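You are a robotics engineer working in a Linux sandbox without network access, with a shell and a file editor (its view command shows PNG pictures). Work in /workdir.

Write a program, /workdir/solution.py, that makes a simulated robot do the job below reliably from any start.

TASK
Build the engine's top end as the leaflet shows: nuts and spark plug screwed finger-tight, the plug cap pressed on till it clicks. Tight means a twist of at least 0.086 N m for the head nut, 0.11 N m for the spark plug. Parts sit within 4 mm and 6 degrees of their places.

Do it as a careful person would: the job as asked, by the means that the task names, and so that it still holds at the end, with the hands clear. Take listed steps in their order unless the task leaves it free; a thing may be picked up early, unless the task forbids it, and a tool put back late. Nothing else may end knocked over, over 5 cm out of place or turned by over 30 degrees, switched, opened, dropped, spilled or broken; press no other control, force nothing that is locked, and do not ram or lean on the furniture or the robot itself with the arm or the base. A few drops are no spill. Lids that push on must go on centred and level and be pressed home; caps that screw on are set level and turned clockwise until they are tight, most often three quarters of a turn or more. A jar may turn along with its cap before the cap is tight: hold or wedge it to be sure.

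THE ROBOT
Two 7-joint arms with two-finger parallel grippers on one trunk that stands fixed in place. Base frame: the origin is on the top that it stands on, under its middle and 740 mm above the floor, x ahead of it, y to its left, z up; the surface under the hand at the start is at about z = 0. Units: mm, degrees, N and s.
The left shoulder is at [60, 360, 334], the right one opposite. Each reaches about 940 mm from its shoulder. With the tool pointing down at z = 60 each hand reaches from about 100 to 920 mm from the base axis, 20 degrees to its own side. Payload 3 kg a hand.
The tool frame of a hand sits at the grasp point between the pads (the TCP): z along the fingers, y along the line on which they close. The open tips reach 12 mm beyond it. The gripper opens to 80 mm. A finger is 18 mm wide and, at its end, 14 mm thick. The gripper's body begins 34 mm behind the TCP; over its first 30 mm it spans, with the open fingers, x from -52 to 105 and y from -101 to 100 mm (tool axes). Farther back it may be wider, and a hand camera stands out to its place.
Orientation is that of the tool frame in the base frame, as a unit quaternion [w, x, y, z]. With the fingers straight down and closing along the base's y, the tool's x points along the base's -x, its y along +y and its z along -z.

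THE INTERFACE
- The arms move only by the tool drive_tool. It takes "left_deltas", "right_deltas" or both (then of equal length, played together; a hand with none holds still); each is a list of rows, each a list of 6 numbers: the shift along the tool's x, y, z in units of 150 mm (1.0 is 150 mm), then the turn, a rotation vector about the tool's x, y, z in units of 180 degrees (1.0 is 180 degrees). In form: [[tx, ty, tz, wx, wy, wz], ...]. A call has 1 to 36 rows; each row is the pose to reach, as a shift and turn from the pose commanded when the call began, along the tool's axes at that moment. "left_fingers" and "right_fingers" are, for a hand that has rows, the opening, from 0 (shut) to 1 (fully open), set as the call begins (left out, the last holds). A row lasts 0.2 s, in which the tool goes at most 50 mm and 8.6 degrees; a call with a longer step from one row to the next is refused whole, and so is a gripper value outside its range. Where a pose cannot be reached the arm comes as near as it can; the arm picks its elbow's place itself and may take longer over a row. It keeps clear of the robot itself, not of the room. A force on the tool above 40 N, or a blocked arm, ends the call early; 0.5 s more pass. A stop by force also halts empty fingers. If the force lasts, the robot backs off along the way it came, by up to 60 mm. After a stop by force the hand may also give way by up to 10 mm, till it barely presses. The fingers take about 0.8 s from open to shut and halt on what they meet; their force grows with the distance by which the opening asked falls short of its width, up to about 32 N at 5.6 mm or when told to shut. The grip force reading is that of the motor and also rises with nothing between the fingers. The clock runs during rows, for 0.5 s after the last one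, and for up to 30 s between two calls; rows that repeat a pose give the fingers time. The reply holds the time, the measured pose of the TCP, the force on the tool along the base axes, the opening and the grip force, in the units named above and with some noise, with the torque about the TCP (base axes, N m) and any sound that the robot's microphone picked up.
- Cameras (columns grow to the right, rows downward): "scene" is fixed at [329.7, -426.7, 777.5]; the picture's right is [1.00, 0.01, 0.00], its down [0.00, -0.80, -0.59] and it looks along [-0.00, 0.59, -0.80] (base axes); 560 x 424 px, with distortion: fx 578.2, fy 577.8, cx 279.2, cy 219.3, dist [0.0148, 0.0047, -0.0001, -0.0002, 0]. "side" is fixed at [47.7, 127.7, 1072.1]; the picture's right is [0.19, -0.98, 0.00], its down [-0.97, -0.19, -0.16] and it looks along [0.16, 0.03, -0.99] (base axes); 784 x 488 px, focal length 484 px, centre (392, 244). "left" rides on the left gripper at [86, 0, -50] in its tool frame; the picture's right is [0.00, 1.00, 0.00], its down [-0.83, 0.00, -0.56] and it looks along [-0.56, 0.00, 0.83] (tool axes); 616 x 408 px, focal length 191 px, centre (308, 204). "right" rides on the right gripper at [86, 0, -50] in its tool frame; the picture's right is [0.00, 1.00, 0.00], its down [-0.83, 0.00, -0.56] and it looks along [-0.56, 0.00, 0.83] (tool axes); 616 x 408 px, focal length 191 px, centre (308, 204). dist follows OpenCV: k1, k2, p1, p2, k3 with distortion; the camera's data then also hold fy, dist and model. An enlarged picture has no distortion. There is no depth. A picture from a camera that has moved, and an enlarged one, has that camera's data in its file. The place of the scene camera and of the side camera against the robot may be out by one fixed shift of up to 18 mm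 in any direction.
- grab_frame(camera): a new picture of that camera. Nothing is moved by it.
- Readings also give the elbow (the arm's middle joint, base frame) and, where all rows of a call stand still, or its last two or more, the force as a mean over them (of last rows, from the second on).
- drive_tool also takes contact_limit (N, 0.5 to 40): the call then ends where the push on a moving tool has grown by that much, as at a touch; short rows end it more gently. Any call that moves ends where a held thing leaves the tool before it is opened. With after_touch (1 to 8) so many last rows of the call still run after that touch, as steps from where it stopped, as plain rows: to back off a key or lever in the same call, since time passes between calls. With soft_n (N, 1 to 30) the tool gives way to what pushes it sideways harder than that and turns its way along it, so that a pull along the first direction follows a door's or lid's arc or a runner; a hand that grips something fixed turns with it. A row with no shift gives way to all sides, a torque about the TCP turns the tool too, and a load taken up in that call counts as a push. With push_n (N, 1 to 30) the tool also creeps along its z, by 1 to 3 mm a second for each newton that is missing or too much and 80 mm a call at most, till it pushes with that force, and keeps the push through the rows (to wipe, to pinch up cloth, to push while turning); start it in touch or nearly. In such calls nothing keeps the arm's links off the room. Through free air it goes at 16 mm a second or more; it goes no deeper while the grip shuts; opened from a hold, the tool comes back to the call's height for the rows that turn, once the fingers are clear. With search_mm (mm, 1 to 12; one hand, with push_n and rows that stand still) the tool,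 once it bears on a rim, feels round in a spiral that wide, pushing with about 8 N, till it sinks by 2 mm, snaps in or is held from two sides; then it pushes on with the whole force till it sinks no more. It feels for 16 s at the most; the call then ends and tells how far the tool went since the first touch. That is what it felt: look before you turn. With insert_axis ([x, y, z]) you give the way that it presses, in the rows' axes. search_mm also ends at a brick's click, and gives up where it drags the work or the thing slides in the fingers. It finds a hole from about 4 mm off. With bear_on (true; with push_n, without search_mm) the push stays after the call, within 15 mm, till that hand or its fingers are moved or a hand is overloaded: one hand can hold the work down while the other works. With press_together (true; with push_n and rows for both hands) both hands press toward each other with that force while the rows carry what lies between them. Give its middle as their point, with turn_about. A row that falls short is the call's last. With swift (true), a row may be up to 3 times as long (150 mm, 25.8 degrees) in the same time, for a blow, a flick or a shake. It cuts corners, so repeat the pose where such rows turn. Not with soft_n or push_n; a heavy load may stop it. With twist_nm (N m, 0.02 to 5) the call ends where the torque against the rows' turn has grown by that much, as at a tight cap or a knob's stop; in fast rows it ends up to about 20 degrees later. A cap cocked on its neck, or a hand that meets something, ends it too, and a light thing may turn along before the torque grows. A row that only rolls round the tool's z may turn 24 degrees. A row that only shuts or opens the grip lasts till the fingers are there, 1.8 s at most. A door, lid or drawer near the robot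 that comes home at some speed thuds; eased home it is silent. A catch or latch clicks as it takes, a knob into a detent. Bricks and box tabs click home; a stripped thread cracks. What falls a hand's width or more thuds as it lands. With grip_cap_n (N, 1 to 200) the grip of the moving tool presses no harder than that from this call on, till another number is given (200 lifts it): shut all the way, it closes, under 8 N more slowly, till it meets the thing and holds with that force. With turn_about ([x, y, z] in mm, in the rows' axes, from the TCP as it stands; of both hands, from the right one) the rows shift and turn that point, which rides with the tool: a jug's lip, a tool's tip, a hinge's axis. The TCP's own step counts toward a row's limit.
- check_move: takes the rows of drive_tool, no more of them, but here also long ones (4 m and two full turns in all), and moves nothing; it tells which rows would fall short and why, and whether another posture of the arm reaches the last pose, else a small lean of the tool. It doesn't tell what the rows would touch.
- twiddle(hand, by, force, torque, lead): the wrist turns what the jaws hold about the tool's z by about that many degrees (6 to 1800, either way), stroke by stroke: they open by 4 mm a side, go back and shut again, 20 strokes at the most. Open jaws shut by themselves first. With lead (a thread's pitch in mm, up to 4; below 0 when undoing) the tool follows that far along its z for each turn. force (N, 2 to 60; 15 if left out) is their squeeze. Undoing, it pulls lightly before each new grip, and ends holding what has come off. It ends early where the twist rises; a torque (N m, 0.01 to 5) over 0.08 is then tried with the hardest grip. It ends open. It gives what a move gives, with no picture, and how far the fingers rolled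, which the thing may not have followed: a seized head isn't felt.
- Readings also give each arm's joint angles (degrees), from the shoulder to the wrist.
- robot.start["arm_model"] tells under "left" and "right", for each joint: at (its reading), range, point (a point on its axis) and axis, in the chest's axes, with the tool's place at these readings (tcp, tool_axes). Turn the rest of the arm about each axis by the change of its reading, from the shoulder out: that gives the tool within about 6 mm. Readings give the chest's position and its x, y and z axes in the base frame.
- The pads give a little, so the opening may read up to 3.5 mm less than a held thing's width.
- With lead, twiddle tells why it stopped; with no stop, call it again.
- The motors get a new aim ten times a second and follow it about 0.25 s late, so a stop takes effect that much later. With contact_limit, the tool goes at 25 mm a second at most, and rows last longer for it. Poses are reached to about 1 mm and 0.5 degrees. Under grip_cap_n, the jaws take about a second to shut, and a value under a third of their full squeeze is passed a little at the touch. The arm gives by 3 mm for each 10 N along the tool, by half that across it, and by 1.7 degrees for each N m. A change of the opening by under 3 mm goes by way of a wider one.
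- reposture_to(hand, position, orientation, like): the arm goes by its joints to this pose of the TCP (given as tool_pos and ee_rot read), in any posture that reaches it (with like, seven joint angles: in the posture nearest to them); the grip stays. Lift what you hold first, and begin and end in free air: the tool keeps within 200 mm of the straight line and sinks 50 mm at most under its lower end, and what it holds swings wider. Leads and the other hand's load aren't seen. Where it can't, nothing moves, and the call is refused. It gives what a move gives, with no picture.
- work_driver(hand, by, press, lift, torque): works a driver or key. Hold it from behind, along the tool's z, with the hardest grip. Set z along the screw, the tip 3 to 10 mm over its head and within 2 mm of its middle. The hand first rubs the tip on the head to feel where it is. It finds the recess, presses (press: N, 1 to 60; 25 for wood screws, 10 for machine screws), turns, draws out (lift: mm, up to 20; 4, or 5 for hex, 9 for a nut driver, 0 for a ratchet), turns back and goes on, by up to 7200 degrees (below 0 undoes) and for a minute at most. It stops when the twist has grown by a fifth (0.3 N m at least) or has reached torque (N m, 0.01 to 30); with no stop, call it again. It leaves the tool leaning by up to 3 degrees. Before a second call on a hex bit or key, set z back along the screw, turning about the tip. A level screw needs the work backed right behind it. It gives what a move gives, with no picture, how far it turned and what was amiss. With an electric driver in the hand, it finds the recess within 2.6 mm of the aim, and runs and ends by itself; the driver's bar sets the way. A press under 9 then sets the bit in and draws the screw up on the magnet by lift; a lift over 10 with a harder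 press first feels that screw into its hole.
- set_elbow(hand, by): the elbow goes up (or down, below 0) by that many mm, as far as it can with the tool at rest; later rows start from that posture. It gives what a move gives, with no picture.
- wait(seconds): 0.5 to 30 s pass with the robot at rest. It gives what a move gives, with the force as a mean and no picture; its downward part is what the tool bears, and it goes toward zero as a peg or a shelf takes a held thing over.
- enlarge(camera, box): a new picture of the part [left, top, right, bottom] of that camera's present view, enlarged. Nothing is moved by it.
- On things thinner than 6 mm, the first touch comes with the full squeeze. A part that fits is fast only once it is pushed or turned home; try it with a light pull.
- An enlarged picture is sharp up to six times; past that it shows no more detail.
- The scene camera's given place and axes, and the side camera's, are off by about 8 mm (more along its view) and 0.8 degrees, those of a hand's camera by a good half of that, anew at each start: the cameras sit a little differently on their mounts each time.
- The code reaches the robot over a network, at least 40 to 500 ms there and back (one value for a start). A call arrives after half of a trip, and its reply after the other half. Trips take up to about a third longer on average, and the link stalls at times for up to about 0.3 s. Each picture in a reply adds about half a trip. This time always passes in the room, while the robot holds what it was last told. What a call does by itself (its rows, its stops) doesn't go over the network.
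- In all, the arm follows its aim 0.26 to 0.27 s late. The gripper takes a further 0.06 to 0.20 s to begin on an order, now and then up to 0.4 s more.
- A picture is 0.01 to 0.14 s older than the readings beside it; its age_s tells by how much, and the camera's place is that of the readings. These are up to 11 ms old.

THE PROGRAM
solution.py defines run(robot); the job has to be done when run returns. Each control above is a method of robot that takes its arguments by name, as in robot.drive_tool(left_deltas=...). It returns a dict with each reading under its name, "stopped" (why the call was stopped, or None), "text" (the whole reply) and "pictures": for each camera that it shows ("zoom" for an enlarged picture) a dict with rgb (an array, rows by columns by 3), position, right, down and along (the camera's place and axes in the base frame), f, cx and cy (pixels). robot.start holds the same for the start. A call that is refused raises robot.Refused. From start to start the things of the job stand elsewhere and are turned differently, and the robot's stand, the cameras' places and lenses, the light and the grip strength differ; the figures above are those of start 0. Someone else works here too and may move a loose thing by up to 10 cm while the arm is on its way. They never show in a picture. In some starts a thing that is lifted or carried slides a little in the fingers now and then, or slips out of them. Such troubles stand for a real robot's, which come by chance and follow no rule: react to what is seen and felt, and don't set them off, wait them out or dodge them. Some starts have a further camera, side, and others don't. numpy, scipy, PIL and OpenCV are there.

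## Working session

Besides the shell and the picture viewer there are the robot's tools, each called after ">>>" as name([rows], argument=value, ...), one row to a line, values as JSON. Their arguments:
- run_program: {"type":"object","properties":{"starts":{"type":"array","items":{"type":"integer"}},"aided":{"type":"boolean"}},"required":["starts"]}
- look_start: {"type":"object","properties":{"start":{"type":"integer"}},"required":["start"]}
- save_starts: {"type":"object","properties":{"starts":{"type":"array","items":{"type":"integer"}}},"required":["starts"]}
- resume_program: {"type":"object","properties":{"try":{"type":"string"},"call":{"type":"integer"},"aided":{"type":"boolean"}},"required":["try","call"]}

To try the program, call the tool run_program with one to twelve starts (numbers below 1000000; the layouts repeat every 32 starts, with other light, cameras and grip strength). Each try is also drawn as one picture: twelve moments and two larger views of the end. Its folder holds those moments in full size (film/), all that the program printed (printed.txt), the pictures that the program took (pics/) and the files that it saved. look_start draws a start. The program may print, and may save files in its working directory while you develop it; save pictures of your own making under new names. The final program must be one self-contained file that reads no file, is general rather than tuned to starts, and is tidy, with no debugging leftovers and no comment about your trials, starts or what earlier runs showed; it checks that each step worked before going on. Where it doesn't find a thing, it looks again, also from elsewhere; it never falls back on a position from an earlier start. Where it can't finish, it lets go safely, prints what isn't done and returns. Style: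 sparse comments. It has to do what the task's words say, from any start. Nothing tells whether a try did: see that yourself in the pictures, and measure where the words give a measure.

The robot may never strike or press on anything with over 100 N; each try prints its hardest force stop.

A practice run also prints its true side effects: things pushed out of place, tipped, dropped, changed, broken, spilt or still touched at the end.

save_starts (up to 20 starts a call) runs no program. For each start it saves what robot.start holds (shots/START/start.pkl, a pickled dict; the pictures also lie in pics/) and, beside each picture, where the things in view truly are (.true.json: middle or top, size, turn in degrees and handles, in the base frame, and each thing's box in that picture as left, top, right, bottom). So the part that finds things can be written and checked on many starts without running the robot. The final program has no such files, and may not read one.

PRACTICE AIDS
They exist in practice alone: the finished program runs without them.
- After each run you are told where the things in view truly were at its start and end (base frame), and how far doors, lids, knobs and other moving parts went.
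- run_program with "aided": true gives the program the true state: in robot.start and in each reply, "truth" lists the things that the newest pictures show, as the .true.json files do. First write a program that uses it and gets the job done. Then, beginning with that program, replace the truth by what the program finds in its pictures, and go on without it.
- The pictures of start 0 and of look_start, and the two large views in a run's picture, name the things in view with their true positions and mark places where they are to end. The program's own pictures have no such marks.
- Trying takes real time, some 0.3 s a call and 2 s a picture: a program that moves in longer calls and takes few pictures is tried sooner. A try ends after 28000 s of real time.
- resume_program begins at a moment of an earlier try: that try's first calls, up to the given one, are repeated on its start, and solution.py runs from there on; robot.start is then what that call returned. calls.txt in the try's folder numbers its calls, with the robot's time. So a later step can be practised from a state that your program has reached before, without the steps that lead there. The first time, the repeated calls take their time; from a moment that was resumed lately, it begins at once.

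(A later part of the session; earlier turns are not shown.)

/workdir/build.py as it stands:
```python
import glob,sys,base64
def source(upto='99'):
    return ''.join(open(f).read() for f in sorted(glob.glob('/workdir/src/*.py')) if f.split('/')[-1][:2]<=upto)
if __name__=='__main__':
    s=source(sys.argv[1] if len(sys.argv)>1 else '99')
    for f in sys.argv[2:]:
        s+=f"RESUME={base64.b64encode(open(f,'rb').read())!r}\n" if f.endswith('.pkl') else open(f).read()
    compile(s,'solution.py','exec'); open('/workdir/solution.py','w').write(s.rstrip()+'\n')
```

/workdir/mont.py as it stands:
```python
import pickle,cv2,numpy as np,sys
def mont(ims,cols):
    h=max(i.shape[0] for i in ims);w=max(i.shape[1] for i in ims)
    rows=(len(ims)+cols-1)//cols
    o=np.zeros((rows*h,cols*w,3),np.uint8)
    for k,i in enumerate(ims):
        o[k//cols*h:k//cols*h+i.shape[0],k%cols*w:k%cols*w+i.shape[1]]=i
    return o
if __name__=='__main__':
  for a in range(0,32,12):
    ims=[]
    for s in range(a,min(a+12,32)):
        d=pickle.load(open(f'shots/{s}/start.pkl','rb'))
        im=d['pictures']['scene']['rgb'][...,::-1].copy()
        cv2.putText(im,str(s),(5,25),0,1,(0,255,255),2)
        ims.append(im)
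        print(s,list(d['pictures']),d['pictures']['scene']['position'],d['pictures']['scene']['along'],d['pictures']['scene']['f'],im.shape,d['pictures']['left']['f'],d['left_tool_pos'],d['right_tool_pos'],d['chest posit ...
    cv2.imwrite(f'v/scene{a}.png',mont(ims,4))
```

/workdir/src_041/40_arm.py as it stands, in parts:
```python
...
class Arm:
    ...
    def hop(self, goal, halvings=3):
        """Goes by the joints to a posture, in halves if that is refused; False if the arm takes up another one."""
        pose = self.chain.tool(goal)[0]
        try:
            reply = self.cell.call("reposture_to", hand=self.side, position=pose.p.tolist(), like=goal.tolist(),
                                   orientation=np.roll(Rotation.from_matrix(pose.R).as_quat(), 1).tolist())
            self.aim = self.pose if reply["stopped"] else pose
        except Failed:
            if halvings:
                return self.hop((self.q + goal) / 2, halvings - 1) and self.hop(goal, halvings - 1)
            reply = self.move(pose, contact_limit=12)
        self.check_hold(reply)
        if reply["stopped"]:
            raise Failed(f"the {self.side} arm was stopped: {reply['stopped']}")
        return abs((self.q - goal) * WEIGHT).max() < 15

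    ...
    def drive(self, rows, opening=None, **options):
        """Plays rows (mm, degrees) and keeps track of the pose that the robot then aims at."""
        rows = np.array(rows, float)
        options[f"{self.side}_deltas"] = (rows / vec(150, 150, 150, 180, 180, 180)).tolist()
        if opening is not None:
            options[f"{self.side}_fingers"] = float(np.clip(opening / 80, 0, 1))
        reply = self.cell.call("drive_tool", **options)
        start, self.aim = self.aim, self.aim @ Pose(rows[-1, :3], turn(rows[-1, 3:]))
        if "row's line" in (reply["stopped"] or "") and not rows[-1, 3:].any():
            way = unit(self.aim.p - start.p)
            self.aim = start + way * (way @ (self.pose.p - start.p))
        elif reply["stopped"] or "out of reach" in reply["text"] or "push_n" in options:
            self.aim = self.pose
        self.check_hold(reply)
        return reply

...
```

>>> run_program(starts=[306,308,318,303,320,317])

```text
start 306: the program ran to its end; ended at 1903 s after 765 calls; force stops 0; side effects: none; picture: runs/041_start306/film.png
truly, at the start (base frame, mm): hollow dowel middle [258.0, -186.0, 8.0], turned 79.0 degrees; hollow dowel middle [181.0, -90.0, 8.0], turned -112.0 degrees; base gasket middle [245.0, 400.0, 19.0], turned -90.0 degrees; head gasket middle [245.0, 300.0, 19.0], turned -90.0 degrees; cylinder barrel middle [196.0, 68.0, 33.0], turned -105.0 degrees; cylinder head middle [387.0, 310.0, 12.0], turned 170.0 degrees; reed valve middle [434.0, 209.0, 25.0], turned -17.0 degrees; head nut middle [369.0, 15.0, 9.0], turned -95.0 degrees; head nut middle [413.0, 148.0, 9.0], turned 61.0 degrees; head nut middle [222.0, 153.0, 9.0], turned 153.0 degrees; head nut middle [306.0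, -78.0, 9.0], turned -42.0 degrees; spark plug middle [151.0, -72.0, 36.0], turned 94.0 degrees; plug cap middle [451.0, -17.0, 25.0], turned 127.0 degrees; top end leaflet middle [600.0, 197.0, 133.0], turned -89.0 degrees
truly, at the end (base frame, mm): hollow dowel middle [258.0, -186.0, 8.0], turned 79.0 degrees; hollow dowel middle [181.0, -90.0, 8.0], turned -112.0 degrees; base gasket middle [245.0, 400.0, 19.0], turned -90.0 degrees; head gasket middle [245.0, 300.0, 19.0], turned -90.0 degrees; cylinder barrel middle [196.0, 68.0, 33.0], turned -105.0 degrees; cylinder head middle [387.0, 310.0, 12.0], turned 170.0 degrees; reed valve middle [462.0, 223.0, 16.0], turned -17.0 degrees; head nut middle [369.0, 15.0, 9.0], turned -95.0 degrees; head nut middle [413.0, 148.0, 9.0], turned 61.0 degrees; head nut middle [222.0, 153.0, 9.0], turned 153.0 degrees; head nut middle [306.0, -78.0, 9.0], turned -42.0 degrees; spark plug middle [151.0, -72.0, 36.0], turned 94.0 degrees; plug cap middle [451.0, -17.0, 25.0], turned 127.0 degrees; top end leaflet middle [600.0, 197.0, 133.0], turned -89.0 degrees; scrap tray middle [325.0, -355.0, 15.0], turned -90.0 degrees
Stopped: the reed valve was not found.
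Not done: reed valve, dowel, dowel, base gasket, barrel, head gasket, head, nut, nut, nut, nut, spark plug, plug cap.

start 308: the program ran to its end; ended at 2431 s after 1131 calls; force stops 0; side effects: none; picture: runs/041_start308/film.png
truly, at the start (base frame, mm): hollow dowel middle [467.0, -122.0, 8.0], turned 176.0 degrees; hollow dowel middle [310.0, -123.0, 8.0], turned -160.0 degrees; base gasket middle [245.0, 400.0, 19.0], turned -90.0 degrees; head gasket middle [245.0, 300.0, 19.0], turned -90.0 degrees; cylinder barrel middle [403.0, 368.0, 33.0], turned 63.0 degrees; cylinder head middle [286.0, 497.0, 12.0], turned -21.0 degrees; reed valve middle [309.0, -226.0, 25.0], turned 46.0 degrees; head nut middle [329.0, -91.0, 9.0], turned 127.0 degrees; head nut middle [138.0, 206.0, 9.0], turned 37.0 degrees; head nut middle [506.0, -107.0, 9.0], turned 172.0 degrees; head nut middle [387.0, -241.0, 9.0], turned 163.0 degrees; spark plug middle [302.0, -55.0, 36.0], turned -79.0 degrees; plug cap middle [202.0, 28.0, 25.0], turned 151.0 degrees; top end leaflet middle [609.0, 158.0, 133.0], turned -85.0 degrees; damper leaflet middle [584.0, -515.0, 133.0], turned -90.0 degrees; scrap tray middle [325.0, -355.0, 15.0], turned -90.0 degrees
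truly, at the end (base frame, mm): hollow dowel middle [297.0, 132.0, 101.0], turned 169.0 degrees; hollow dowel middle [297.0, 178.0, 101.0], turned -154.0 degrees; base gasket middle [321.0, 156.0, 101.0], turned 90.0 degrees; head gasket middle [319.0, 155.0, 168.0], turned 90.0 degrees; cylinder barrel middle [308.0, 155.0, 135.0], turned -90.0 degrees; cylinder head middle [320.0, 155.0, 181.0], turned -90.0 degrees; reed valve middle [320.0, 70.0, 79.0], turned -91.0 degrees; head nut middle [297.0, 178.0, 202.0], turned 116.0 degrees; head nut middle [297.0, 132.0, 202.0], turned -51.0 degrees; head nut middle [312.0, 163.0, 200.0], turned 44.0 degrees; head nut middle [343.0, 132.0, 202.0], turned 111.0 degrees; spark plug middle [302.0, -55.0, 36.0], turned -79.0 degrees; plug cap middle [202.0, 28.0, 25.0], turned 151.0 degrees; scrap tray middle [325.0, -355.0, 15.0], turned -90.0 degrees; top end leaflet middle [609.0, 158.0, 133.0], turned -85.0 degrees; perished bump stop middle [415.0, -465.0, 10.0], turned -90.0 degrees
Stopped: the nut was not found.
Not done: nut, spark plug, plug cap.

start 318: the program ran to its end; ended at 1735 s after 658 calls; force stops 0; side effects: none; picture: runs/041_start318/film.png
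truly, at the start (base frame, mm): hollow dowel middle [442.0, 150.0, 8.0], turned -96.0 degrees; hollow dowel middle [425.0, 116.0, 8.0], turned -124.0 degrees; base gasket middle [245.0, 400.0, 19.0], turned -90.0 degrees; head gasket middle [245.0, 300.0, 19.0], turned -90.0 degrees; cylinder barrel middle [397.0, 337.0, 33.0], turned -162.0 degrees; cylinder head middle [389.0, 483.0, 12.0], turned -145.0 degrees; reed valve middle [199.0, 162.0, 25.0], turned 74.0 degrees; head nut middle [308.0, 287.0, 9.0], turned -69.0 degrees; head nut middle [318.0, 9.0, 9.0], turned -106.0 degrees; head nut middle [111.0, 93.0, 9.0], turned 151.0 degrees; head nut middle [449.0, 65.0, 9.0], turned 170.0 degrees; spark plug middle [326.0, -147.0, 36.0], turned 123.0 degrees; plug cap middle [307.0, -47.0, 25.0], turned -79.0 degrees; top end leaflet middle [610.0, 109.0, 133.0], turned -91.0 degrees
truly, at the end (base frame, mm): base gasket middle [320.0, 155.0, 101.0], turned -89.0 degrees; head gasket middle [320.0, 154.0, 168.0], turned -91.0 degrees; cylinder barrel middle [308.0, 155.0, 135.0], turned -90.0 degrees; cylinder head middle [320.0, 155.0, 181.0], turned -90.0 degrees; reed valve middle [320.0, 70.0, 79.0], turned 90.0 degrees; head nut middle [297.0, 132.0, 202.0], turned -43.0 degrees; head nut middle [343.0, 178.0, 202.0], turned -150.0 degrees; head nut middle [297.0, 178.0, 202.0], turned 113.0 degrees; head nut middle [343.0, 132.0, 202.0], turned 99.0 degrees; spark plug middle [320.0, 155.0, 217.0], turned 127.0 degrees; plug cap middle [320.0, 155.0, 240.0], turned -74.0 degrees; top end leaflet middle [610.0, 109.0, 133.0], turned -91.0 degrees
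The top end is built.

start 303: the program ran to its end; ended at 1668 s after 671 calls; force stops 0; side effects: none; picture: runs/041_start303/film.png
truly, at the start (base frame, mm): hollow dowel middle [299.0, -31.0, 8.0], turned -69.0 degrees; hollow dowel middle [234.0, 180.0, 8.0], turned -52.0 degrees; base gasket middle [245.0, 400.0, 19.0], turned -90.0 degrees; head gasket middle [245.0, 300.0, 19.0], turned -90.0 degrees; cylinder barrel middle [406.0, 304.0, 33.0], turned 86.0 degrees; cylinder head middle [406.0, 457.0, 12.0], turned -88.0 degrees; reed valve middle [461.0, -196.0, 25.0], turned -94.0 degrees; head nut middle [459.0, 29.0, 9.0], turned 169.0 degrees; head nut middle [244.0, -47.0, 9.0], turned 57.0 degrees; head nut middle [404.0, -205.0, 9.0], turned 51.0 degrees; head nut middle [240.0, 31.0, 9.0], turned -141.0 degrees; spark plug middle [368.0, 113.0, 42.0], turned 88.0 degrees; plug cap middle [156.0, 236.0, 25.0], turned -132.0 degrees; top end leaflet middle [594.0, 141.0, 133.0], turned -91.0 degrees
truly, at the end (base frame, mm): hollow dowel middle [297.0, 178.0, 101.0], turned -68.0 degrees; hollow dowel middle [297.0, 132.0, 101.0], turned -9.0 degrees; base gasket middle [319.0, 155.0, 101.0], turned 91.0 degrees; head gasket middle [320.0, 154.0, 168.0], turned -90.0 degrees; cylinder barrel middle [308.0, 155.0, 135.0], turned -90.0 degrees; cylinder head middle [319.0, 155.0, 181.0], turned 90.0 degrees; reed valve middle [320.0, 70.0, 79.0], turned 89.0 degrees; head nut middle [343.0, 132.0, 202.0], turned 137.0 degrees; head nut middle [297.0, 178.0, 202.0], turned 58.0 degrees; head nut middle [343.0, 178.0, 202.0], turned -11.0 degrees; head nut middle [297.0, 132.0, 202.0], turned 176.0 degrees;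 spark plug middle [319.0, 155.0, 217.0], turned 78.0 degrees; plug cap middle [319.0, 155.0, 240.0], turned -132.0 degrees; top end leaflet middle [594.0, 141.0, 133.0], turned -91.0 degrees
The top end is built.

start 320: the program ran to its end; ended at 1877 s after 1130 calls; force stops 0; side effects: none; picture: runs/041_start320/film.png
truly, at the start (base frame, mm): hollow dowel middle [92.0, 183.0, 8.0], turned 31.0 degrees; hollow dowel middle [128.0, -33.0, 8.0], turned 69.0 degrees; base gasket middle [245.0, 400.0, 19.0], turned -90.0 degrees; head gasket middle [245.0, 300.0, 19.0], turned -90.0 degrees; cylinder barrel middle [239.0, 516.0, 33.0], turned -159.0 degrees; cylinder head middle [402.0, 352.0, 12.0], turned 76.0 degrees; reed valve middle [167.0, 38.0, 25.0], turned 95.0 degrees; head nut middle [427.0, 130.0, 9.0], turned 156.0 degrees; head nut middle [298.0, -20.0, 9.0], turned -155.0 degrees; head nut middle [207.0, -15.0, 9.0], turned -167.0 degrees; head nut middle [265.0, -131.0, 9.0], turned -38.0 degrees; spark plug middle [402.0, 225.0, 36.0], turned -83.0 degrees; plug cap middle [284.0, 28.0, 25.0], turned 165.0 degrees; top end leaflet middle [598.0, 147.0, 133.0], turned -87.0 degrees
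truly, at the end (base frame, mm): hollow dowel middle [297.0, 178.0, 101.0], turned 59.0 degrees; hollow dowel middle [297.0, 132.0, 101.0], turned -128.0 degrees; base gasket middle [241.0, 417.0, 19.0], turned -78.0 degrees; head gasket middle [245.0, 300.0, 19.0], turned -90.0 degrees; cylinder barrel middle [235.0, 523.0, 33.0], turned -161.0 degrees; cylinder head middle [402.0, 352.0, 12.0], turned 76.0 degrees; reed valve middle [320.0, 71.0, 79.0], turned 90.0 degrees; head nut middle [427.0, 130.0, 9.0], turned 156.0 degrees; head nut middle [298.0, -20.0, 9.0], turned -155.0 degrees; head nut middle [207.0, -15.0, 9.0], turned -167.0 degrees; head nut middle [265.0, -131.0, 9.0], turned -38.0 degrees; spark plug middle [402.0, 225.0, 36.0], turned -83.0 degrees; plug cap middle [284.0, 28.0, 25.0], turned 165.0 degrees; top end leaflet middle [598.0, 147.0, 133.0], turned -87.0 degrees
Stopped: the base gasket could not be fitted.
Not done: base gasket, barrel, head gasket, head, nut, nut, nut, nut, spark plug, plug cap.

start 317: the program ran to its end; ended at 1949 s after 778 calls; force stops 0; side effects: none; picture: runs/041_start317/film.png
truly, at the start (base frame, mm): hollow dowel middle [217.0, 509.0, 8.0], turned 175.0 degrees; hollow dowel middle [59.0, 219.0, 8.0], turned -20.0 degrees; base gasket middle [245.0, 800.0, 19.0], turned -90.0 degrees; head gasket middle [245.0, 700.0, 19.0], turned -90.0 degrees; cylinder barrel middle [134.0, 520.0, 33.0], turned 164.0 degrees; cylinder head middle [88.0, 660.0, 12.0], turned -72.0 degrees; reed valve middle [305.0, 221.0, 25.0], turned 68.0 degrees; head nut middle [320.0, 318.0, 9.0], turned 54.0 degrees; head nut middle [413.0, 545.0, 9.0], turned 20.0 degrees; head nut middle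 [218.0, 594.0, 9.0], turned -175.0 degrees; head nut middle [446.0, 585.0, 9.0], turned -125.0 degrees; spark plug middle [282.0, 278.0, 36.0], turned -173.0 degrees; plug cap middle [447.0, 284.0, 25.0], turned -105.0 degrees; damper leaflet middle [584.0, -115.0, 133.0], turned -90.0 degrees; perished bump stop middle [415.0, -65.0, 10.0], turned -90.0 degrees; scrap tray middle [325.0, 45.0, 15.0], turned -90.0 degrees
truly, at the end (base frame, mm): hollow dowel middle [297.0, 578.0, 101.0], turned 67.0 degrees; hollow dowel middle [297.0, 532.0, 101.0], turned 131.0 degrees; base gasket middle [320.0, 555.0, 101.0], turned -90.0 degrees; head gasket middle [320.0, 556.0, 168.0], turned -90.0 degrees; cylinder barrel middle [308.0, 555.0, 135.0], turned -90.0 degrees; cylinder head middle [320.0, 555.0, 181.0], turned -90.0 degrees; reed valve middle [320.0, 470.0, 79.0], turned 91.0 degrees; head nut middle [297.0, 578.0, 202.0], turned -66.0 degrees; head nut middle [297.0, 532.0, 202.0], turned -73.0 degrees; head nut middle [343.0, 578.0, 202.0], turned -132.0 degrees; head nut middle [343.0, 532.0, 202.0], turned -92.0 degrees; spark plug middle [320.0, 555.0, 217.0], turned -91.0 degrees; plug cap middle [320.0, 555.0, 240.0], turned -46.0 degrees; damper leaflet middle [584.0, -115.0, 133.0], turned -90.0 degrees; top end leaflet middle [596.0, 531.0, 133.0], turned -92.0 degrees; perished bump stop middle [415.0, -65.0, 10.0], turned -90.0 degrees
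The top end is built.
```

```bash
cd /workdir; for s in 306 308 320; do echo == $s; ls runs/041_start$s/pics | grep png | wc -l; done; ls runs/041_start306/pics | grep png | head -60 | tr '\n' ' '; awk '{print $1,$2,$4}' runs/041_start306/calls.txt | sed -n '60,260p' | tr '\n' ';' | sed 's/drive_tool/d/g; s/reposture_to/r/g'; cat d2.py
```

```text
== 306
348
== 308
356
== 320
308
000_left.png 000_right.png 000_scene.png 000_side.png 001_scene.png 002_zoom.png 003_zoom.png 004_zoom.png 009_zoom.png 013_zoom.png 018_zoom.png 020_zoom.png 023_zoom.png 030_zoom.png 032_zoom.png 038_zoom.png 043_zoom.png 046_zoom.png 055_left.png 059_zoom.png 060_zoom.png 061_zoom.png 062_zoom.png 069_zoom.png 070_zoom.png 071_zoom.png 072_zoom.png 076_zoom.png 077_zoom.png 078_zoom.png 079_zoom.png 083_zoom.png 084_zoom.png 085_zoom.png 086_zoom.png 091_zoom.png 095_zoom.png 097_left.png 100_zoom.png 101_zoom.png 102_zoom.png 103_zoom.png 110_zoom.png 112_zoom.png 117_zoom.png 122_zoom.png 130_zoom.png 136_zoom.png 140_zoom.png 141_zoom.png 142_zoom.png 143_zoom.png 149_zoom.png 155_zoom.png 160_zoom.png 165_zoom.png 167_zoom.png 168_zoom.png 169_zoom.png 170_zoom.png 60 101.6 enlarge;61 102.3 enlarge;62 103.0 enlarge;63 106.4 r;64 107.8 d;65 108.2 enlarge;66 108.8 enlarge;67 109.5 enlarge;68 110.1 enlarge;69 141.9 d;70 143.9 r;71 148.4 d;72 148.9 enlarge;73 150.5 d;74 153.1 d;75 153.6 enlarge;76 155.5 d;77 155.9 grab_frame;78 159.1 d;79 159.5 enlarge;80 160.2 enlarge;81 160.8 enlarge;82 161.5 enlarge;83 172.7 d;84 176.1 r;85 179.4 r;86 182.5 d;87 182.9 enlarge;88 186.3 d;89 186.8 enlarge;90 192.6 d;91 196.2 r;92 200.6 d;93 201.0 enlarge;94 203.5 d;95 206.8 r;96 209.8 d;97 210.4 enlarge;98 216.7 d;99 218.9 r;100 222.7 r;101 226.6 r;102 229.6 d;103 230.2 enlarge;104 232.8 d;105 236.3 r;106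 239.7 r;107 242.7 d;108 243.1 enlarge;109 245.7 d;110 247.8 r;111 250.3 d;112 250.8 enlarge;113 251.5 enlarge;114 252.1 enlarge;115 252.9 enlarge;116 262.6 d;117 266.8 r;118 270.9 r;119 273.9 d;120 274.4 enlarge;121 276.8 d;122 281.1 r;123 285.3 r;124 289.4 d;125 290.1 enlarge;126 294.6 d;127 297.6 r;128 301.8 d;129 302.3 enlarge;130 304.8 d;131 308.9 r;132 311.9 d;133 312.4 enlarge;134 318.8 d;135 319.3 enlarge;136 319.9 enlarge;137 320.6 enlarge;138 321.3 enlarge;139 329.9 d;140 331.8 r;141 333.6 r;142 334.9 d;143 335.4 enlarge;144 336.0 enlarge;145 336.7 enlarge;146 337.5 enlarge;147 340.8 r;148 343.7 r;149 345.0 d;150 345.6 enlarge;151 346.2 enlarge;152 346.9 enlarge;153 347.5 enlarge;154 350.3 r;155 351.6 d;156 352.2 enlarge;157 352.8 enlarge;158 353.5 enlarge;159 354.2 enlarge;160 357.4 r;161 360.3 r;162 361.6 d;163 362.2 enlarge;164 362.8 enlarge;165 363.5 enlarge;166 364.2 enlarge;167 396.4 r;168 399.3 r;169 402.2 r;170 403.5 d;171 404.0 enlarge;172 404.6 enlarge;173 405.3 enlarge;174 406.0 enlarge;175 408.3 r;176 410.1 r;177 411.6 d;178 412.1 enlarge;179 412.8 enlarge;180 413.7 enlarge;181 414.4 enlarge;182 416.7 r;183 419.2 r;184 421.4 d;185 421.8 enlarge;186 422.5 enlarge;187 423.1 enlarge;188 423.9 enlarge;189 426.3 d;190 426.8 enlarge;191 427.4 enlarge;192 428.1 enlarge;193 428.7 enlarge;194 461.4 r;195 463.9 r;196 467.9 d;197 468.5 enlarge;198 470.3 d;199 473.9 r;200 477.3 r;201 481.1 d;202 481.6 enlarge;203 489.3 d;204 489.7 enlarge;205 492.1 d;206 495.7 r;207 499.3 r;208 503.4 d;209 503.9 enlarge;210 509.7 d;211 513.6 r;212 515.1 d;213 515.5 enlarge;214 516.3 enlarge;215 516.9 enlarge;216 517.6 enlarge;217 519.9 r;218 521.9 r;219 523.2 d;220 523.7 enlarge;221 524.4 enlarge;222 525.1 enlarge;223 525.8 enlarge;224 530.0 r;225 531.4 d;226 531.8 enlarge;227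 532.5 enlarge;228 533.2 enlarge;229 533.9 enlarge;230 566.7 r;231 568.5 r;232 571.0 r;233 573.3 d;234 573.8 enlarge;235 576.1 d;236 578.7 r;237 580.4 r;238 582.4 r;239 584.5 r;240 586.2 r;241 589.0 r;242 591.2 r;243 593.2 r;244 598.6 d;245 599.1 enlarge;246 607.1 d;247 610.0 r;248 613.0 r;249 616.2 d;250 616.6 enlarge;251 618.6 d;252 621.6 r;253 624.6 r;254 627.2 r;255 629.0 r;256 631.0 r;257 632.9 r;258 634.9 r;259 636.9 r;260 640.0 d;import pickle,time,glob,sys
from build import source
from mont import mont
from dev import hcat,vcat
def log(*a): pass
def note(*a): pass
exec(source('99'))
def overlay(view,items,crop=None,size=400,flip=False):
    im=view.rgb[...,::-1].copy(); im=(255*(im/255.)**.8).astype('u1')
    x0=y0=0;s=1
    P=[view.project(pose.at(view.edges(sh,pose)[0])) for sh,pose in items]
    if crop and sum(map(len,P)):
        a=np.vstack(P);c=(a.min(0)+a.max(0))/2;h=np.ptp(a,axis=0).max()*crop/2+4
        x0,y0=c-h;s=size/(2*h)
        im=cv2.warpAffine(im,np.array([[s,0,-x0*s],[0,s,-y0*s]]),(size,size),flags=cv2.INTER_CUBIC)
    elif crop: im=cv2.resize(im,(size,size))
    for k,a in enumerate(P):
        for u in (a-(x0,y0))*s: cv2.circle(im,(int(u[0]*16),int(u[1]*16)),10,[(0,255,0),(255,0,255),(0,200,255)][k%3],-1,cv2.LINE_AA,4)
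    return im[::-1,::-1].copy() if flip else im
def label(im,t):
    cv2.putText(im,t,(3,14),0,.45,(0,0,0),3);cv2.putText(im,t,(3,14),0,.45,(0,255,255),1);return im
np.set_printoptions(precision=2,suppress=True,linewidth=170)
def tune(make,params,score,steps=(.8,.4,.2,.1)):
    p=dict(params);best=score(make(**p))
    for s in steps:
        for k in p:
            for d in (1,-1):
                for _ in range(6):
                    q=dict(p);q[k]=round(q[k]+d*s,2);v=score(make(**q))
                    if v<=best:break
                    p,best=q,v
    return p,best
def load(run):
    d=sorted(glob.glob(f'/workdir/runs/{run}*'))[0] if run else sorted(glob.glob('/workdir/runs/*'))[-1]
    out=[]
    for r in pickle.load(open(d+'/log.pkl','rb')):
        v=View.__new__(View);v.rgb=r['rgb'] if not isinstance(r['rgb'],bytes) else cv2.imdecode(np.frombuffer(r['rgb'],'u1'),1);v.f=r['f'];v.centre=r['centre'];v.given=Pose(*r['given']);v.pose=Pose(*r['pose']);v.fields={};v.rec=r
        v.screens=[block(s.within(Pose(p,R))) for p,R,w in r['tools'] for s in HAND[:2]+fingers(w)]
        out.append(v)
    return out
def shape_of(n): return KINDS[n].shape if n in KINDS else globals()[n]
def sheet(V,idx,cols=4,scale=.75,marks=True,name='v/a.png'):
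    ims=[]
    for i in idx:
        v=V[i];im=overlay(v,[(shape_of(n),Pose(p,R)) for n,p,R in v.rec['items']] if marks else [],flip=True)
        ims.append(label(cv2.resize(im,None,fx=scale,fy=scale,interpolation=cv2.INTER_AREA),f"{i} {v.rec['hand'][0]} {v.rec['t']:.0f}s {v.rec['tag']}"))
    cv2.imwrite(name,mont(ims,cols))
```

View /workdir/runs/041_start306/film.png

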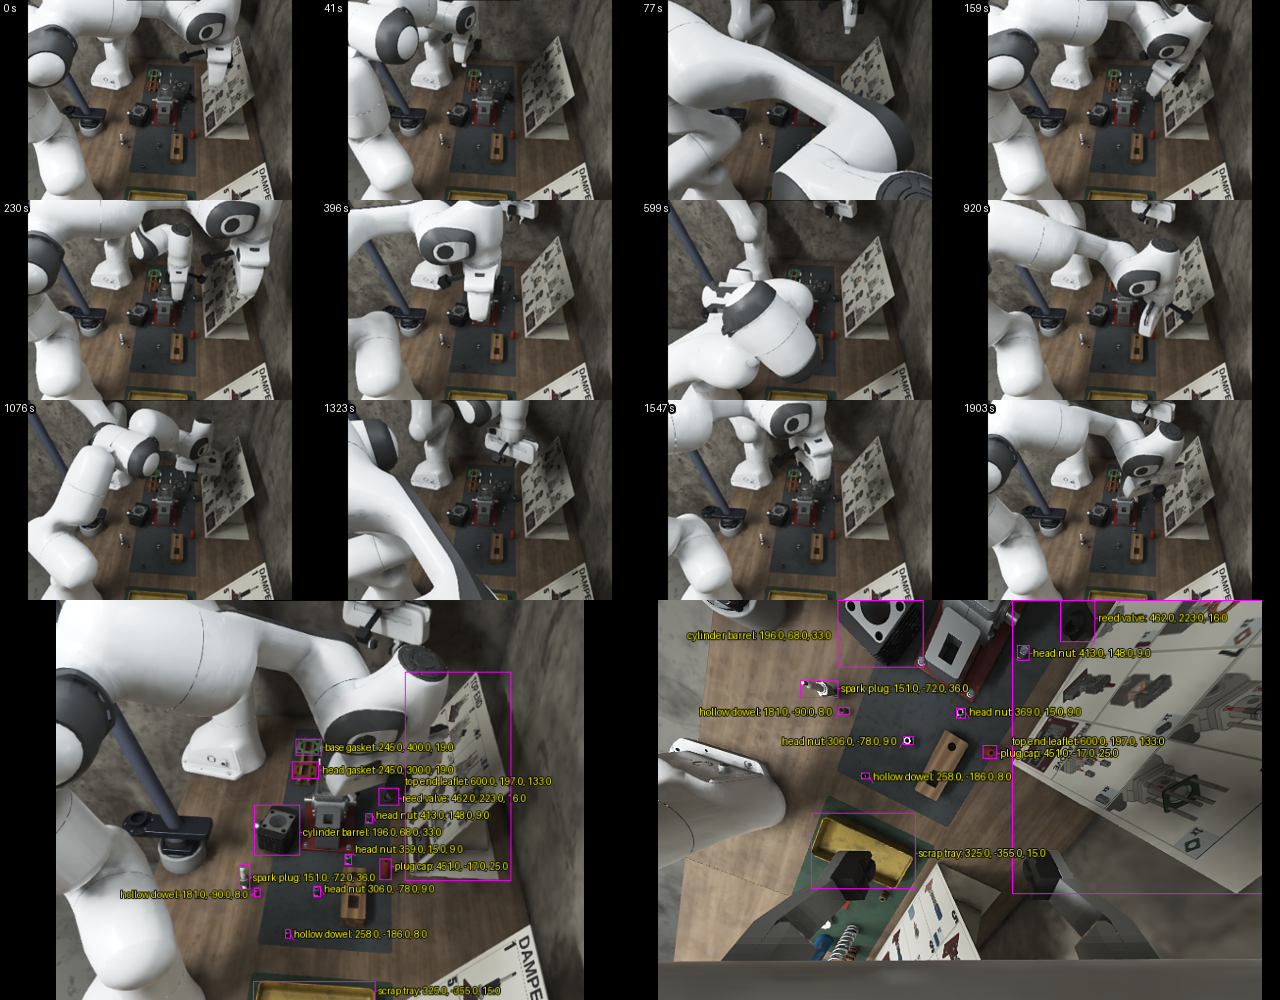

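```bash
cd /workdir && cat > sh.py <<'E'
import sys,glob,cv2,numpy as np
from mont import mont
def pics(run): return sorted(glob.glob(f'/workdir/runs/{run}/pics/*.png'),key=lambda f:int(f.split('/')[-1].split('_')[0]))
def show(run,nums,name,cols=4,scale=.65):
    ims=[]
    for f in pics(run):
        n=int(f.split('/')[-1].split('_')[0])
        if n in nums:
            im=cv2.imread(f);im=(255*(im/255.)**.7).astype('u1')[::-1,::-1];im=cv2.resize(im,(int(616*scale),int(408*scale)),interpolation=cv2.INTER_AREA)
            cv2.putText(im,str(n),(3,14),0,.5,(0,0,0),3);cv2.putText(im,str(n),(3,14),0,.5,(0,255,255),1);ims.append(im)
    cv2.imwrite(name,mont(ims,cols))
if __name__=='__main__': show(sys.argv[1],eval(sys.argv[2]),sys.argv[3],*map(eval,sys.argv[4:]))
E
python3 sh.py 041_start306 "[91,95,97,110,112,117,122,130,136,149,155,160]" v/a.png; cat runs/041_start306/pics/091_zoom.json | head -c 700; echo
for s in 308 320; do echo == $s; awk '{print $1,$2,$4}' runs/041_start$s/calls.txt | sed 's/drive_tool/d/g; s/reposture_to/r/g' | awk '$3!="d"&&$3!="r"{printf "%s:%s@%d ",$1,substr($3,1,2),$2}' | cut -c1-2600; echo; ls runs/041_start$s/pics | grep png | sort -n | sed 's/_zoom.png//; s/.png//' | tr '\n' ' ' | cut -c1-900; echo; done
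```

```text
{"position": [351.8, 235.7, 165.7], "right": [0.3009, 0.9537, 0.0018], "down": [0.7908, -0.2505, 0.5585], "along": [0.5331, -0.1667, -0.8295], "f": 657.1, "cx": 290.1, "cy": 213.6, "age_s": 0.017}
== 308
1:gr@0 2:en@3 3:en@3 4:en@3 7:en@9 9:en@11 12:en@15 14:en@19 16:en@22 21:en@31 23:en@34 27:en@39 29:en@42 31:en@45 37:gr@56 40:en@60 41:en@60 42:en@60 43:en@61 48:en@68 49:en@68 50:en@68 51:en@69 54:en@72 55:en@72 56:en@72 57:en@72 60:en@76 61:en@76 62:en@77 63:en@77 66:en@112 73:en@132 76:en@135 89:en@156 113:en@184 118:en@195 121:en@199 131:en@213 162:en@245 168:en@257 171:en@261 180:en@275 217:en@312 224:en@325 227:en@328 241:en@350 259:en@373 264:en@388 267:en@391 277:en@406 299:en@443 307:en@462 310:en@465 320:en@483 335:en@501 345:en@517 369:en@543 370:gr@543 380:en@560 383:en@564 398:en@588 416:en@612 424:en@629 427:en@633 439:en@651 449:tw@719 450:tw@779 451:tw@813 454:en@818 459:en@830 462:en@834 472:en@848 483:tw@919 484:tw@985 485:tw@1020 493:en@1031 499:en@1043 502:en@1047 511:en@1060 520:tw@1128 521:tw@1188 522:tw@1222 528:en@1232 533:en@1244 536:en@1248 546:en@1262 556:tw@1288 562:en@1297 566:en@1306 574:en@1321 575:en@1322 576:en@1322 577:en@1322 582:en@1334 583:en@1334 584:en@1334 585:en@1335 589:en@1342 590:en@1342 591:en@1342 592:en@1343 597:en@1350 598:en@1351 599:en@1351 600:en@1351 603:en@1355 604:en@1355 605:en@1355 606:en@1355 610:en@1362 611:en@1362 612:en@1362 613:en@1363 616:en@1399 618:en@1402 626:en@1418 627:en@1419 628:en@1419 629:en@1419 632:en@1423 633:en@1423 634:en@1423 635:en@1424 638:en@1428 639:en@1429 640:en@1429 641:en@1429 646:en@1437 647:en@1437 648:en@1437 649:en@1438 653:en@1477 658:en@1488 660:en@1491 662:en@1494 665:en@1500 666:en@1500 667:en@1501 668:en@1501 672:en@1507 673:en@1507 674:en@1507 675:en@1507 678:en@1512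 679:en@1513 680:en@1513 681:en@1513 685:en@1549 687:en@1552 692:en@1562 696:en@1572 700:en@1582 709:en@1598 716:en@1611 722:en@1626 725:en@1630 726:en@1630 727:en@1631 728:en@1631 734:en@1643 735:en@1644 736:en@1644 737:en@1644 741:en@1649 742:en@1649 743:en@1649 744:en@1649 748:en@1655 749:en@1655 750:en@1655 751:en@1656 755:en@1695 759:en@1700 760:en@1700 761:en@1700 762:en@1700 766:en@1705 767:en@1705 768:en@1706 769:en@1706 773:en@1714 774:en@1715 775:en@1715 776:en@1715 781:en@1726 782:en@1726 783:en@1726 784:en@1727 790:en@1769 801:en@1788 802:en@1788 803:en@1788 804:en@1788 810:en@1799 811:en@1799 812:en@1799 813:en@1799 817:en@1807 818:en@1807 819:en@1808 820:en@1808 824:en@1838 826:en@1841 832:en@1854 834:en@1858 839:en@1868 840:en@1869 841:en@1869 842:en@1869 847:en@1882 848:en@1882 849:en@1882 850:en@1882 852:en@1887 853:en@1888 854:en@1888 855:en@1888 860:en@1896 861:en@1896 862:en@1896 863:en@1897 866:en@1901 867:en@1901 868:en@1901 869:en@1902 873:en@1908 874:en@1908 875:en@1908 876:

000_left 000_right 000_scene 000_side 001_scene 002 003 004 008 010 014 017 019 026 028 033 036 038 046_left 049 050 052 053 059 060 061 062 065 066 068 069 072 073 074 075 080 089 092 108 135 141 144 155 189 196 199 209 248 256 259 275 294 300 303 314 337 346 349 360 376 387 412 413_left 424 427 443 461 470 473 485 503 509 512 522 545 552 555 564 583 588 591 602 618 622 631 632 633 634 639 640 641 642 646 647 648 649 654 655 656 657 660 661 662 663 667 668 669 670 674 676 684 685 686 687 690 691 692 693 696 697 698 699 704 705 706 707 712 717 719 721 724 725 726 727 731 732 733 734 737 738 739 740 745 747 752 756 760 769 776 782 785 786 788 789 795 796 797 798 802 803 804 805 809 810 811 812 816 820 821 822 823 827 828 829 830 834 835 836 837 843 844 845 846 852 863 864 865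 866 872 873 874 875 879 881 882 883 887 889 895 897 902 903 904 905 910 911 912 913 915 916 917 918 923 924 925 92

== 320
1:gr@0 2:en@3 3:en@3 4:en@3 8:en@9 10:en@12 13:en@16 15:en@19 17:en@22 23:en@32 25:en@35 29:en@40 36:en@49 38:en@52 45:gr@64 48:en@67 49:en@67 50:en@67 51:en@68 56:en@76 57:en@76 58:en@76 59:en@76 62:en@80 63:en@80 64:en@80 65:en@80 68:en@83 69:en@84 70:en@84 71:en@84 75:en@122 78:en@126 87:en@140 103:en@159 124:en@195 127:en@198 137:en@213 169:en@249 181:en@277 184:en@280 196:en@298 214:en@324 222:en@346 225:en@350 227:gr@351 232:en@360 233:en@360 234:en@361 235:en@361 240:en@368 241:en@368 242:en@368 243:en@368 246:en@372 247:en@372 248:en@372 249:en@372 253:en@379 254:en@379 255:en@379 256:en@380 260:en@418 265:en@430 271:en@448 277:en@456 286:en@471 297:en@491 311:en@514 314:en@518 329:en@541 331:en@546 338:en@558 342:en@566 343:en@567 344:en@567 345:en@567 353:en@581 362:en@597 369:en@613 386:en@638 399:en@672 404:en@682 406:en@688 412:en@700 413:en@700 414:en@700 415:en@700 417:en@705 425:en@719 436:en@738 446:en@755 455:en@773 463:en@805 467:en@814 473:en@826 478:en@836 479:en@836 480:en@837 481:en@837 489:en@849 500:en@866 510:en@884 519:en@901 527:en@934 531:en@942 537:en@952 538:en@953 539:en@953 540:en@953 542:en@956 546:en@965 558:en@986 568:en@1004 577:en@1021 588:en@1038 597:en@1068 602:en@1079 608:en@1091 609:en@1091 610:en@1091 611:en@1091 613:en@1095 621:en@1109 623:en@1113 624:en@1113 625:en@1113 626:en@1113 631:en@1121 632:en@1121 633:en@1122 634:en@1122 638:en@1129 639:en@1130 640:en@1130 641:en@1130 645:en@1136 646:en@1136 647:en@1137 648:en@1137 652:en@1142 653:en@1142 654:en@1142 655:en@1143 662:en@1167 670:en@1181 679:en@1194 690:en@1211 700:en@1228 709:en@1246 719:en@1280 721:en@1284 726:en@1296 731:en@1306 732:en@1306 733:en@1307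 734:en@1307 736:en@1310 740:en@1319 752:en@1338 763:en@1357 772:en@1374 783:en@1391 791:en@1420 796:en@1431 798:en@1435 805:en@1448 806:en@1448 807:en@1449 808:en@1449 810:en@1452 817:en@1465 829:en@1484 839:en@1502 848:en@1520 856:en@1553 858:en@1558 863:en@1567 868:en@1576 869:en@1576 870:en@1576 871:en@1576 879:en@1590 880:en@1590 881:en@1590 882:en@1590 886:en@1598 887:en@1598 888:en@1598 889:en@1598 893:en@1605 894:en@1605 895:en@1605 896:en@1606 898:en@1608 899:en@1608 900:en@1609 901:en@1609 905:en@1614 906:en@1615 907:en@1615 908:en@1615 913:en@1629 922:en@1645 931:en@1658 932:en@1659 933:en@1659 934:en@1659 937:en@1663 938:en@1663 939:en@1663 940:en@1663 943:en@1668 944:en@1668 945:en@1668 946:en@1668 949:en@1671 950:en@1672 951:en@1672 952:en@1672 955:en@1681 956:en@1681 957:en@1682 958:en@1682 962:en@1686 963:en@1686 964:en@1686 965:en@1687 968:en@1692 969:en@1692 970:en@1692 971:en@1692 978:

000_left 000_right 000_scene 000_side 001_scene 002 003 004 009 012 015 018 020 028 030 035 044 046 055_left 059 060 061 062 068 069 070 071 075 076 077 078 081 082 084 085 091 094 105 123 156 159 170 205 219 222 235 255 264 267 269_left 275 276 277 278 283 284 285 286 289 290 291 292 297 298 299 300 305 310 317 323 333 345 359 363 378 381 388 392 393 394 395 404 413 421 446 460 466 468 474 475 476 477 479 488 499 510 519 528 532 538 543 544 545 546 555 566 577 586 595 599 605 606 607 608 610 614 627 637 646 658 667 672 679 680 681 682 684 692 694 695 696 697 702 703 704 705 709 710 711 712 716 717 718 719 723 724 725 726 734 742 751 762 773 782 792 795 800 805 806 807 808 810 814 826 838 847 858 866 872 874 881 882 883 884 886 893 905 916 925 933 935 940 945 946 947 948 957 958 959 960 964 965 966 967 971 972 973 974 976 977 978 979 983 984 985 986 991 1000 1009 1010 1011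 1012 1015 1016
```

View /workdir/v/a.png

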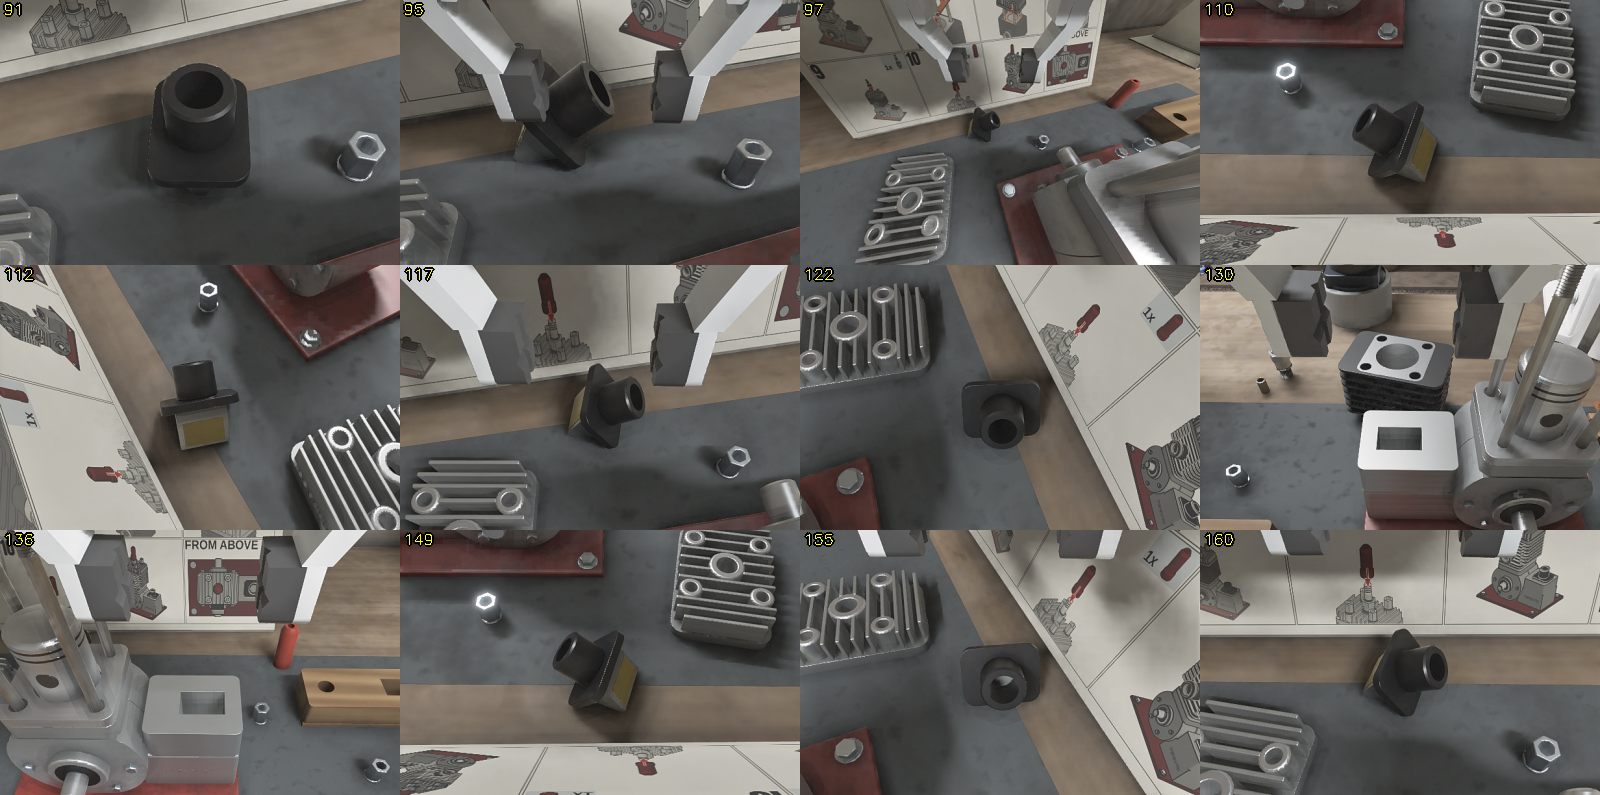

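```bash
cd /workdir && python3 sh.py 041_start308 "[588,591,602,618,622,674,676,712]" v/a.png; python3 sh.py 041_start320 "[264,267,269,305,310,317,323,333,345,359,363,378,381,388,404,413]" v/b.png; sed -n '544,562p' runs/041_start308/calls.txt | tr '\n' ';'; sed -n '218,228p;309,334p' runs/041_start320/calls.txt | tr '\n' ';'
```

```text
544 1261.6 s drive_tool;545 1262.5 s drive_tool;546 1262.7 s enlarge;547 1263.7 s drive_tool;548 1264.6 s drive_tool;549 1265.5 s drive_tool;550 1266.3 s drive_tool;551 1267.2 s drive_tool;552 1268.1 s drive_tool;553 1269.0 s drive_tool;554 1269.8 s drive_tool;555 1270.7 s drive_tool;556 1288.6 s twiddle;557 1289.9 s drive_tool;558 1290.9 s drive_tool;559 1292.2 s drive_tool;560 1296.3 s reposture_to;561 1297.4 s drive_tool;562 1297.5 s enlarge;218 341.5 s reposture_to;219 343.3 s reposture_to;220 345.2 s reposture_to;221 346.3 s drive_tool;222 346.4 s enlarge;223 347.6 s drive_tool;224 349.9 s drive_tool;225 350.1 s enlarge;226 351.5 s drive_tool;227 351.6 s grab_frame;228 355.3 s reposture_to;309 511.6 s reposture_to;310 514.4 s drive_tool;311 514.5 s enlarge;312 515.8 s drive_tool;313 518.3 s drive_tool;314 518.5 s enlarge;315 519.5 s drive_tool;316 521.0 s drive_tool;317 521.8 s drive_tool;318 522.6 s drive_tool;319 524.1 s drive_tool;320 526.1 s drive_tool;321 527.4 s drive_tool;322 529.0 s drive_tool;323 530.8 s reposture_to;324 532.7 s reposture_to;325 534.8 s reposture_to;326 536.6 s reposture_to;327 538.2 s reposture_to;328 540.9 s drive_tool;329 541.0 s enlarge;330 545.9 s drive_tool;331 546.0 s enlarge;332 549.1 s drive_tool;333 550.7 s reposture_to;334 552.4 s reposture_to;
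```

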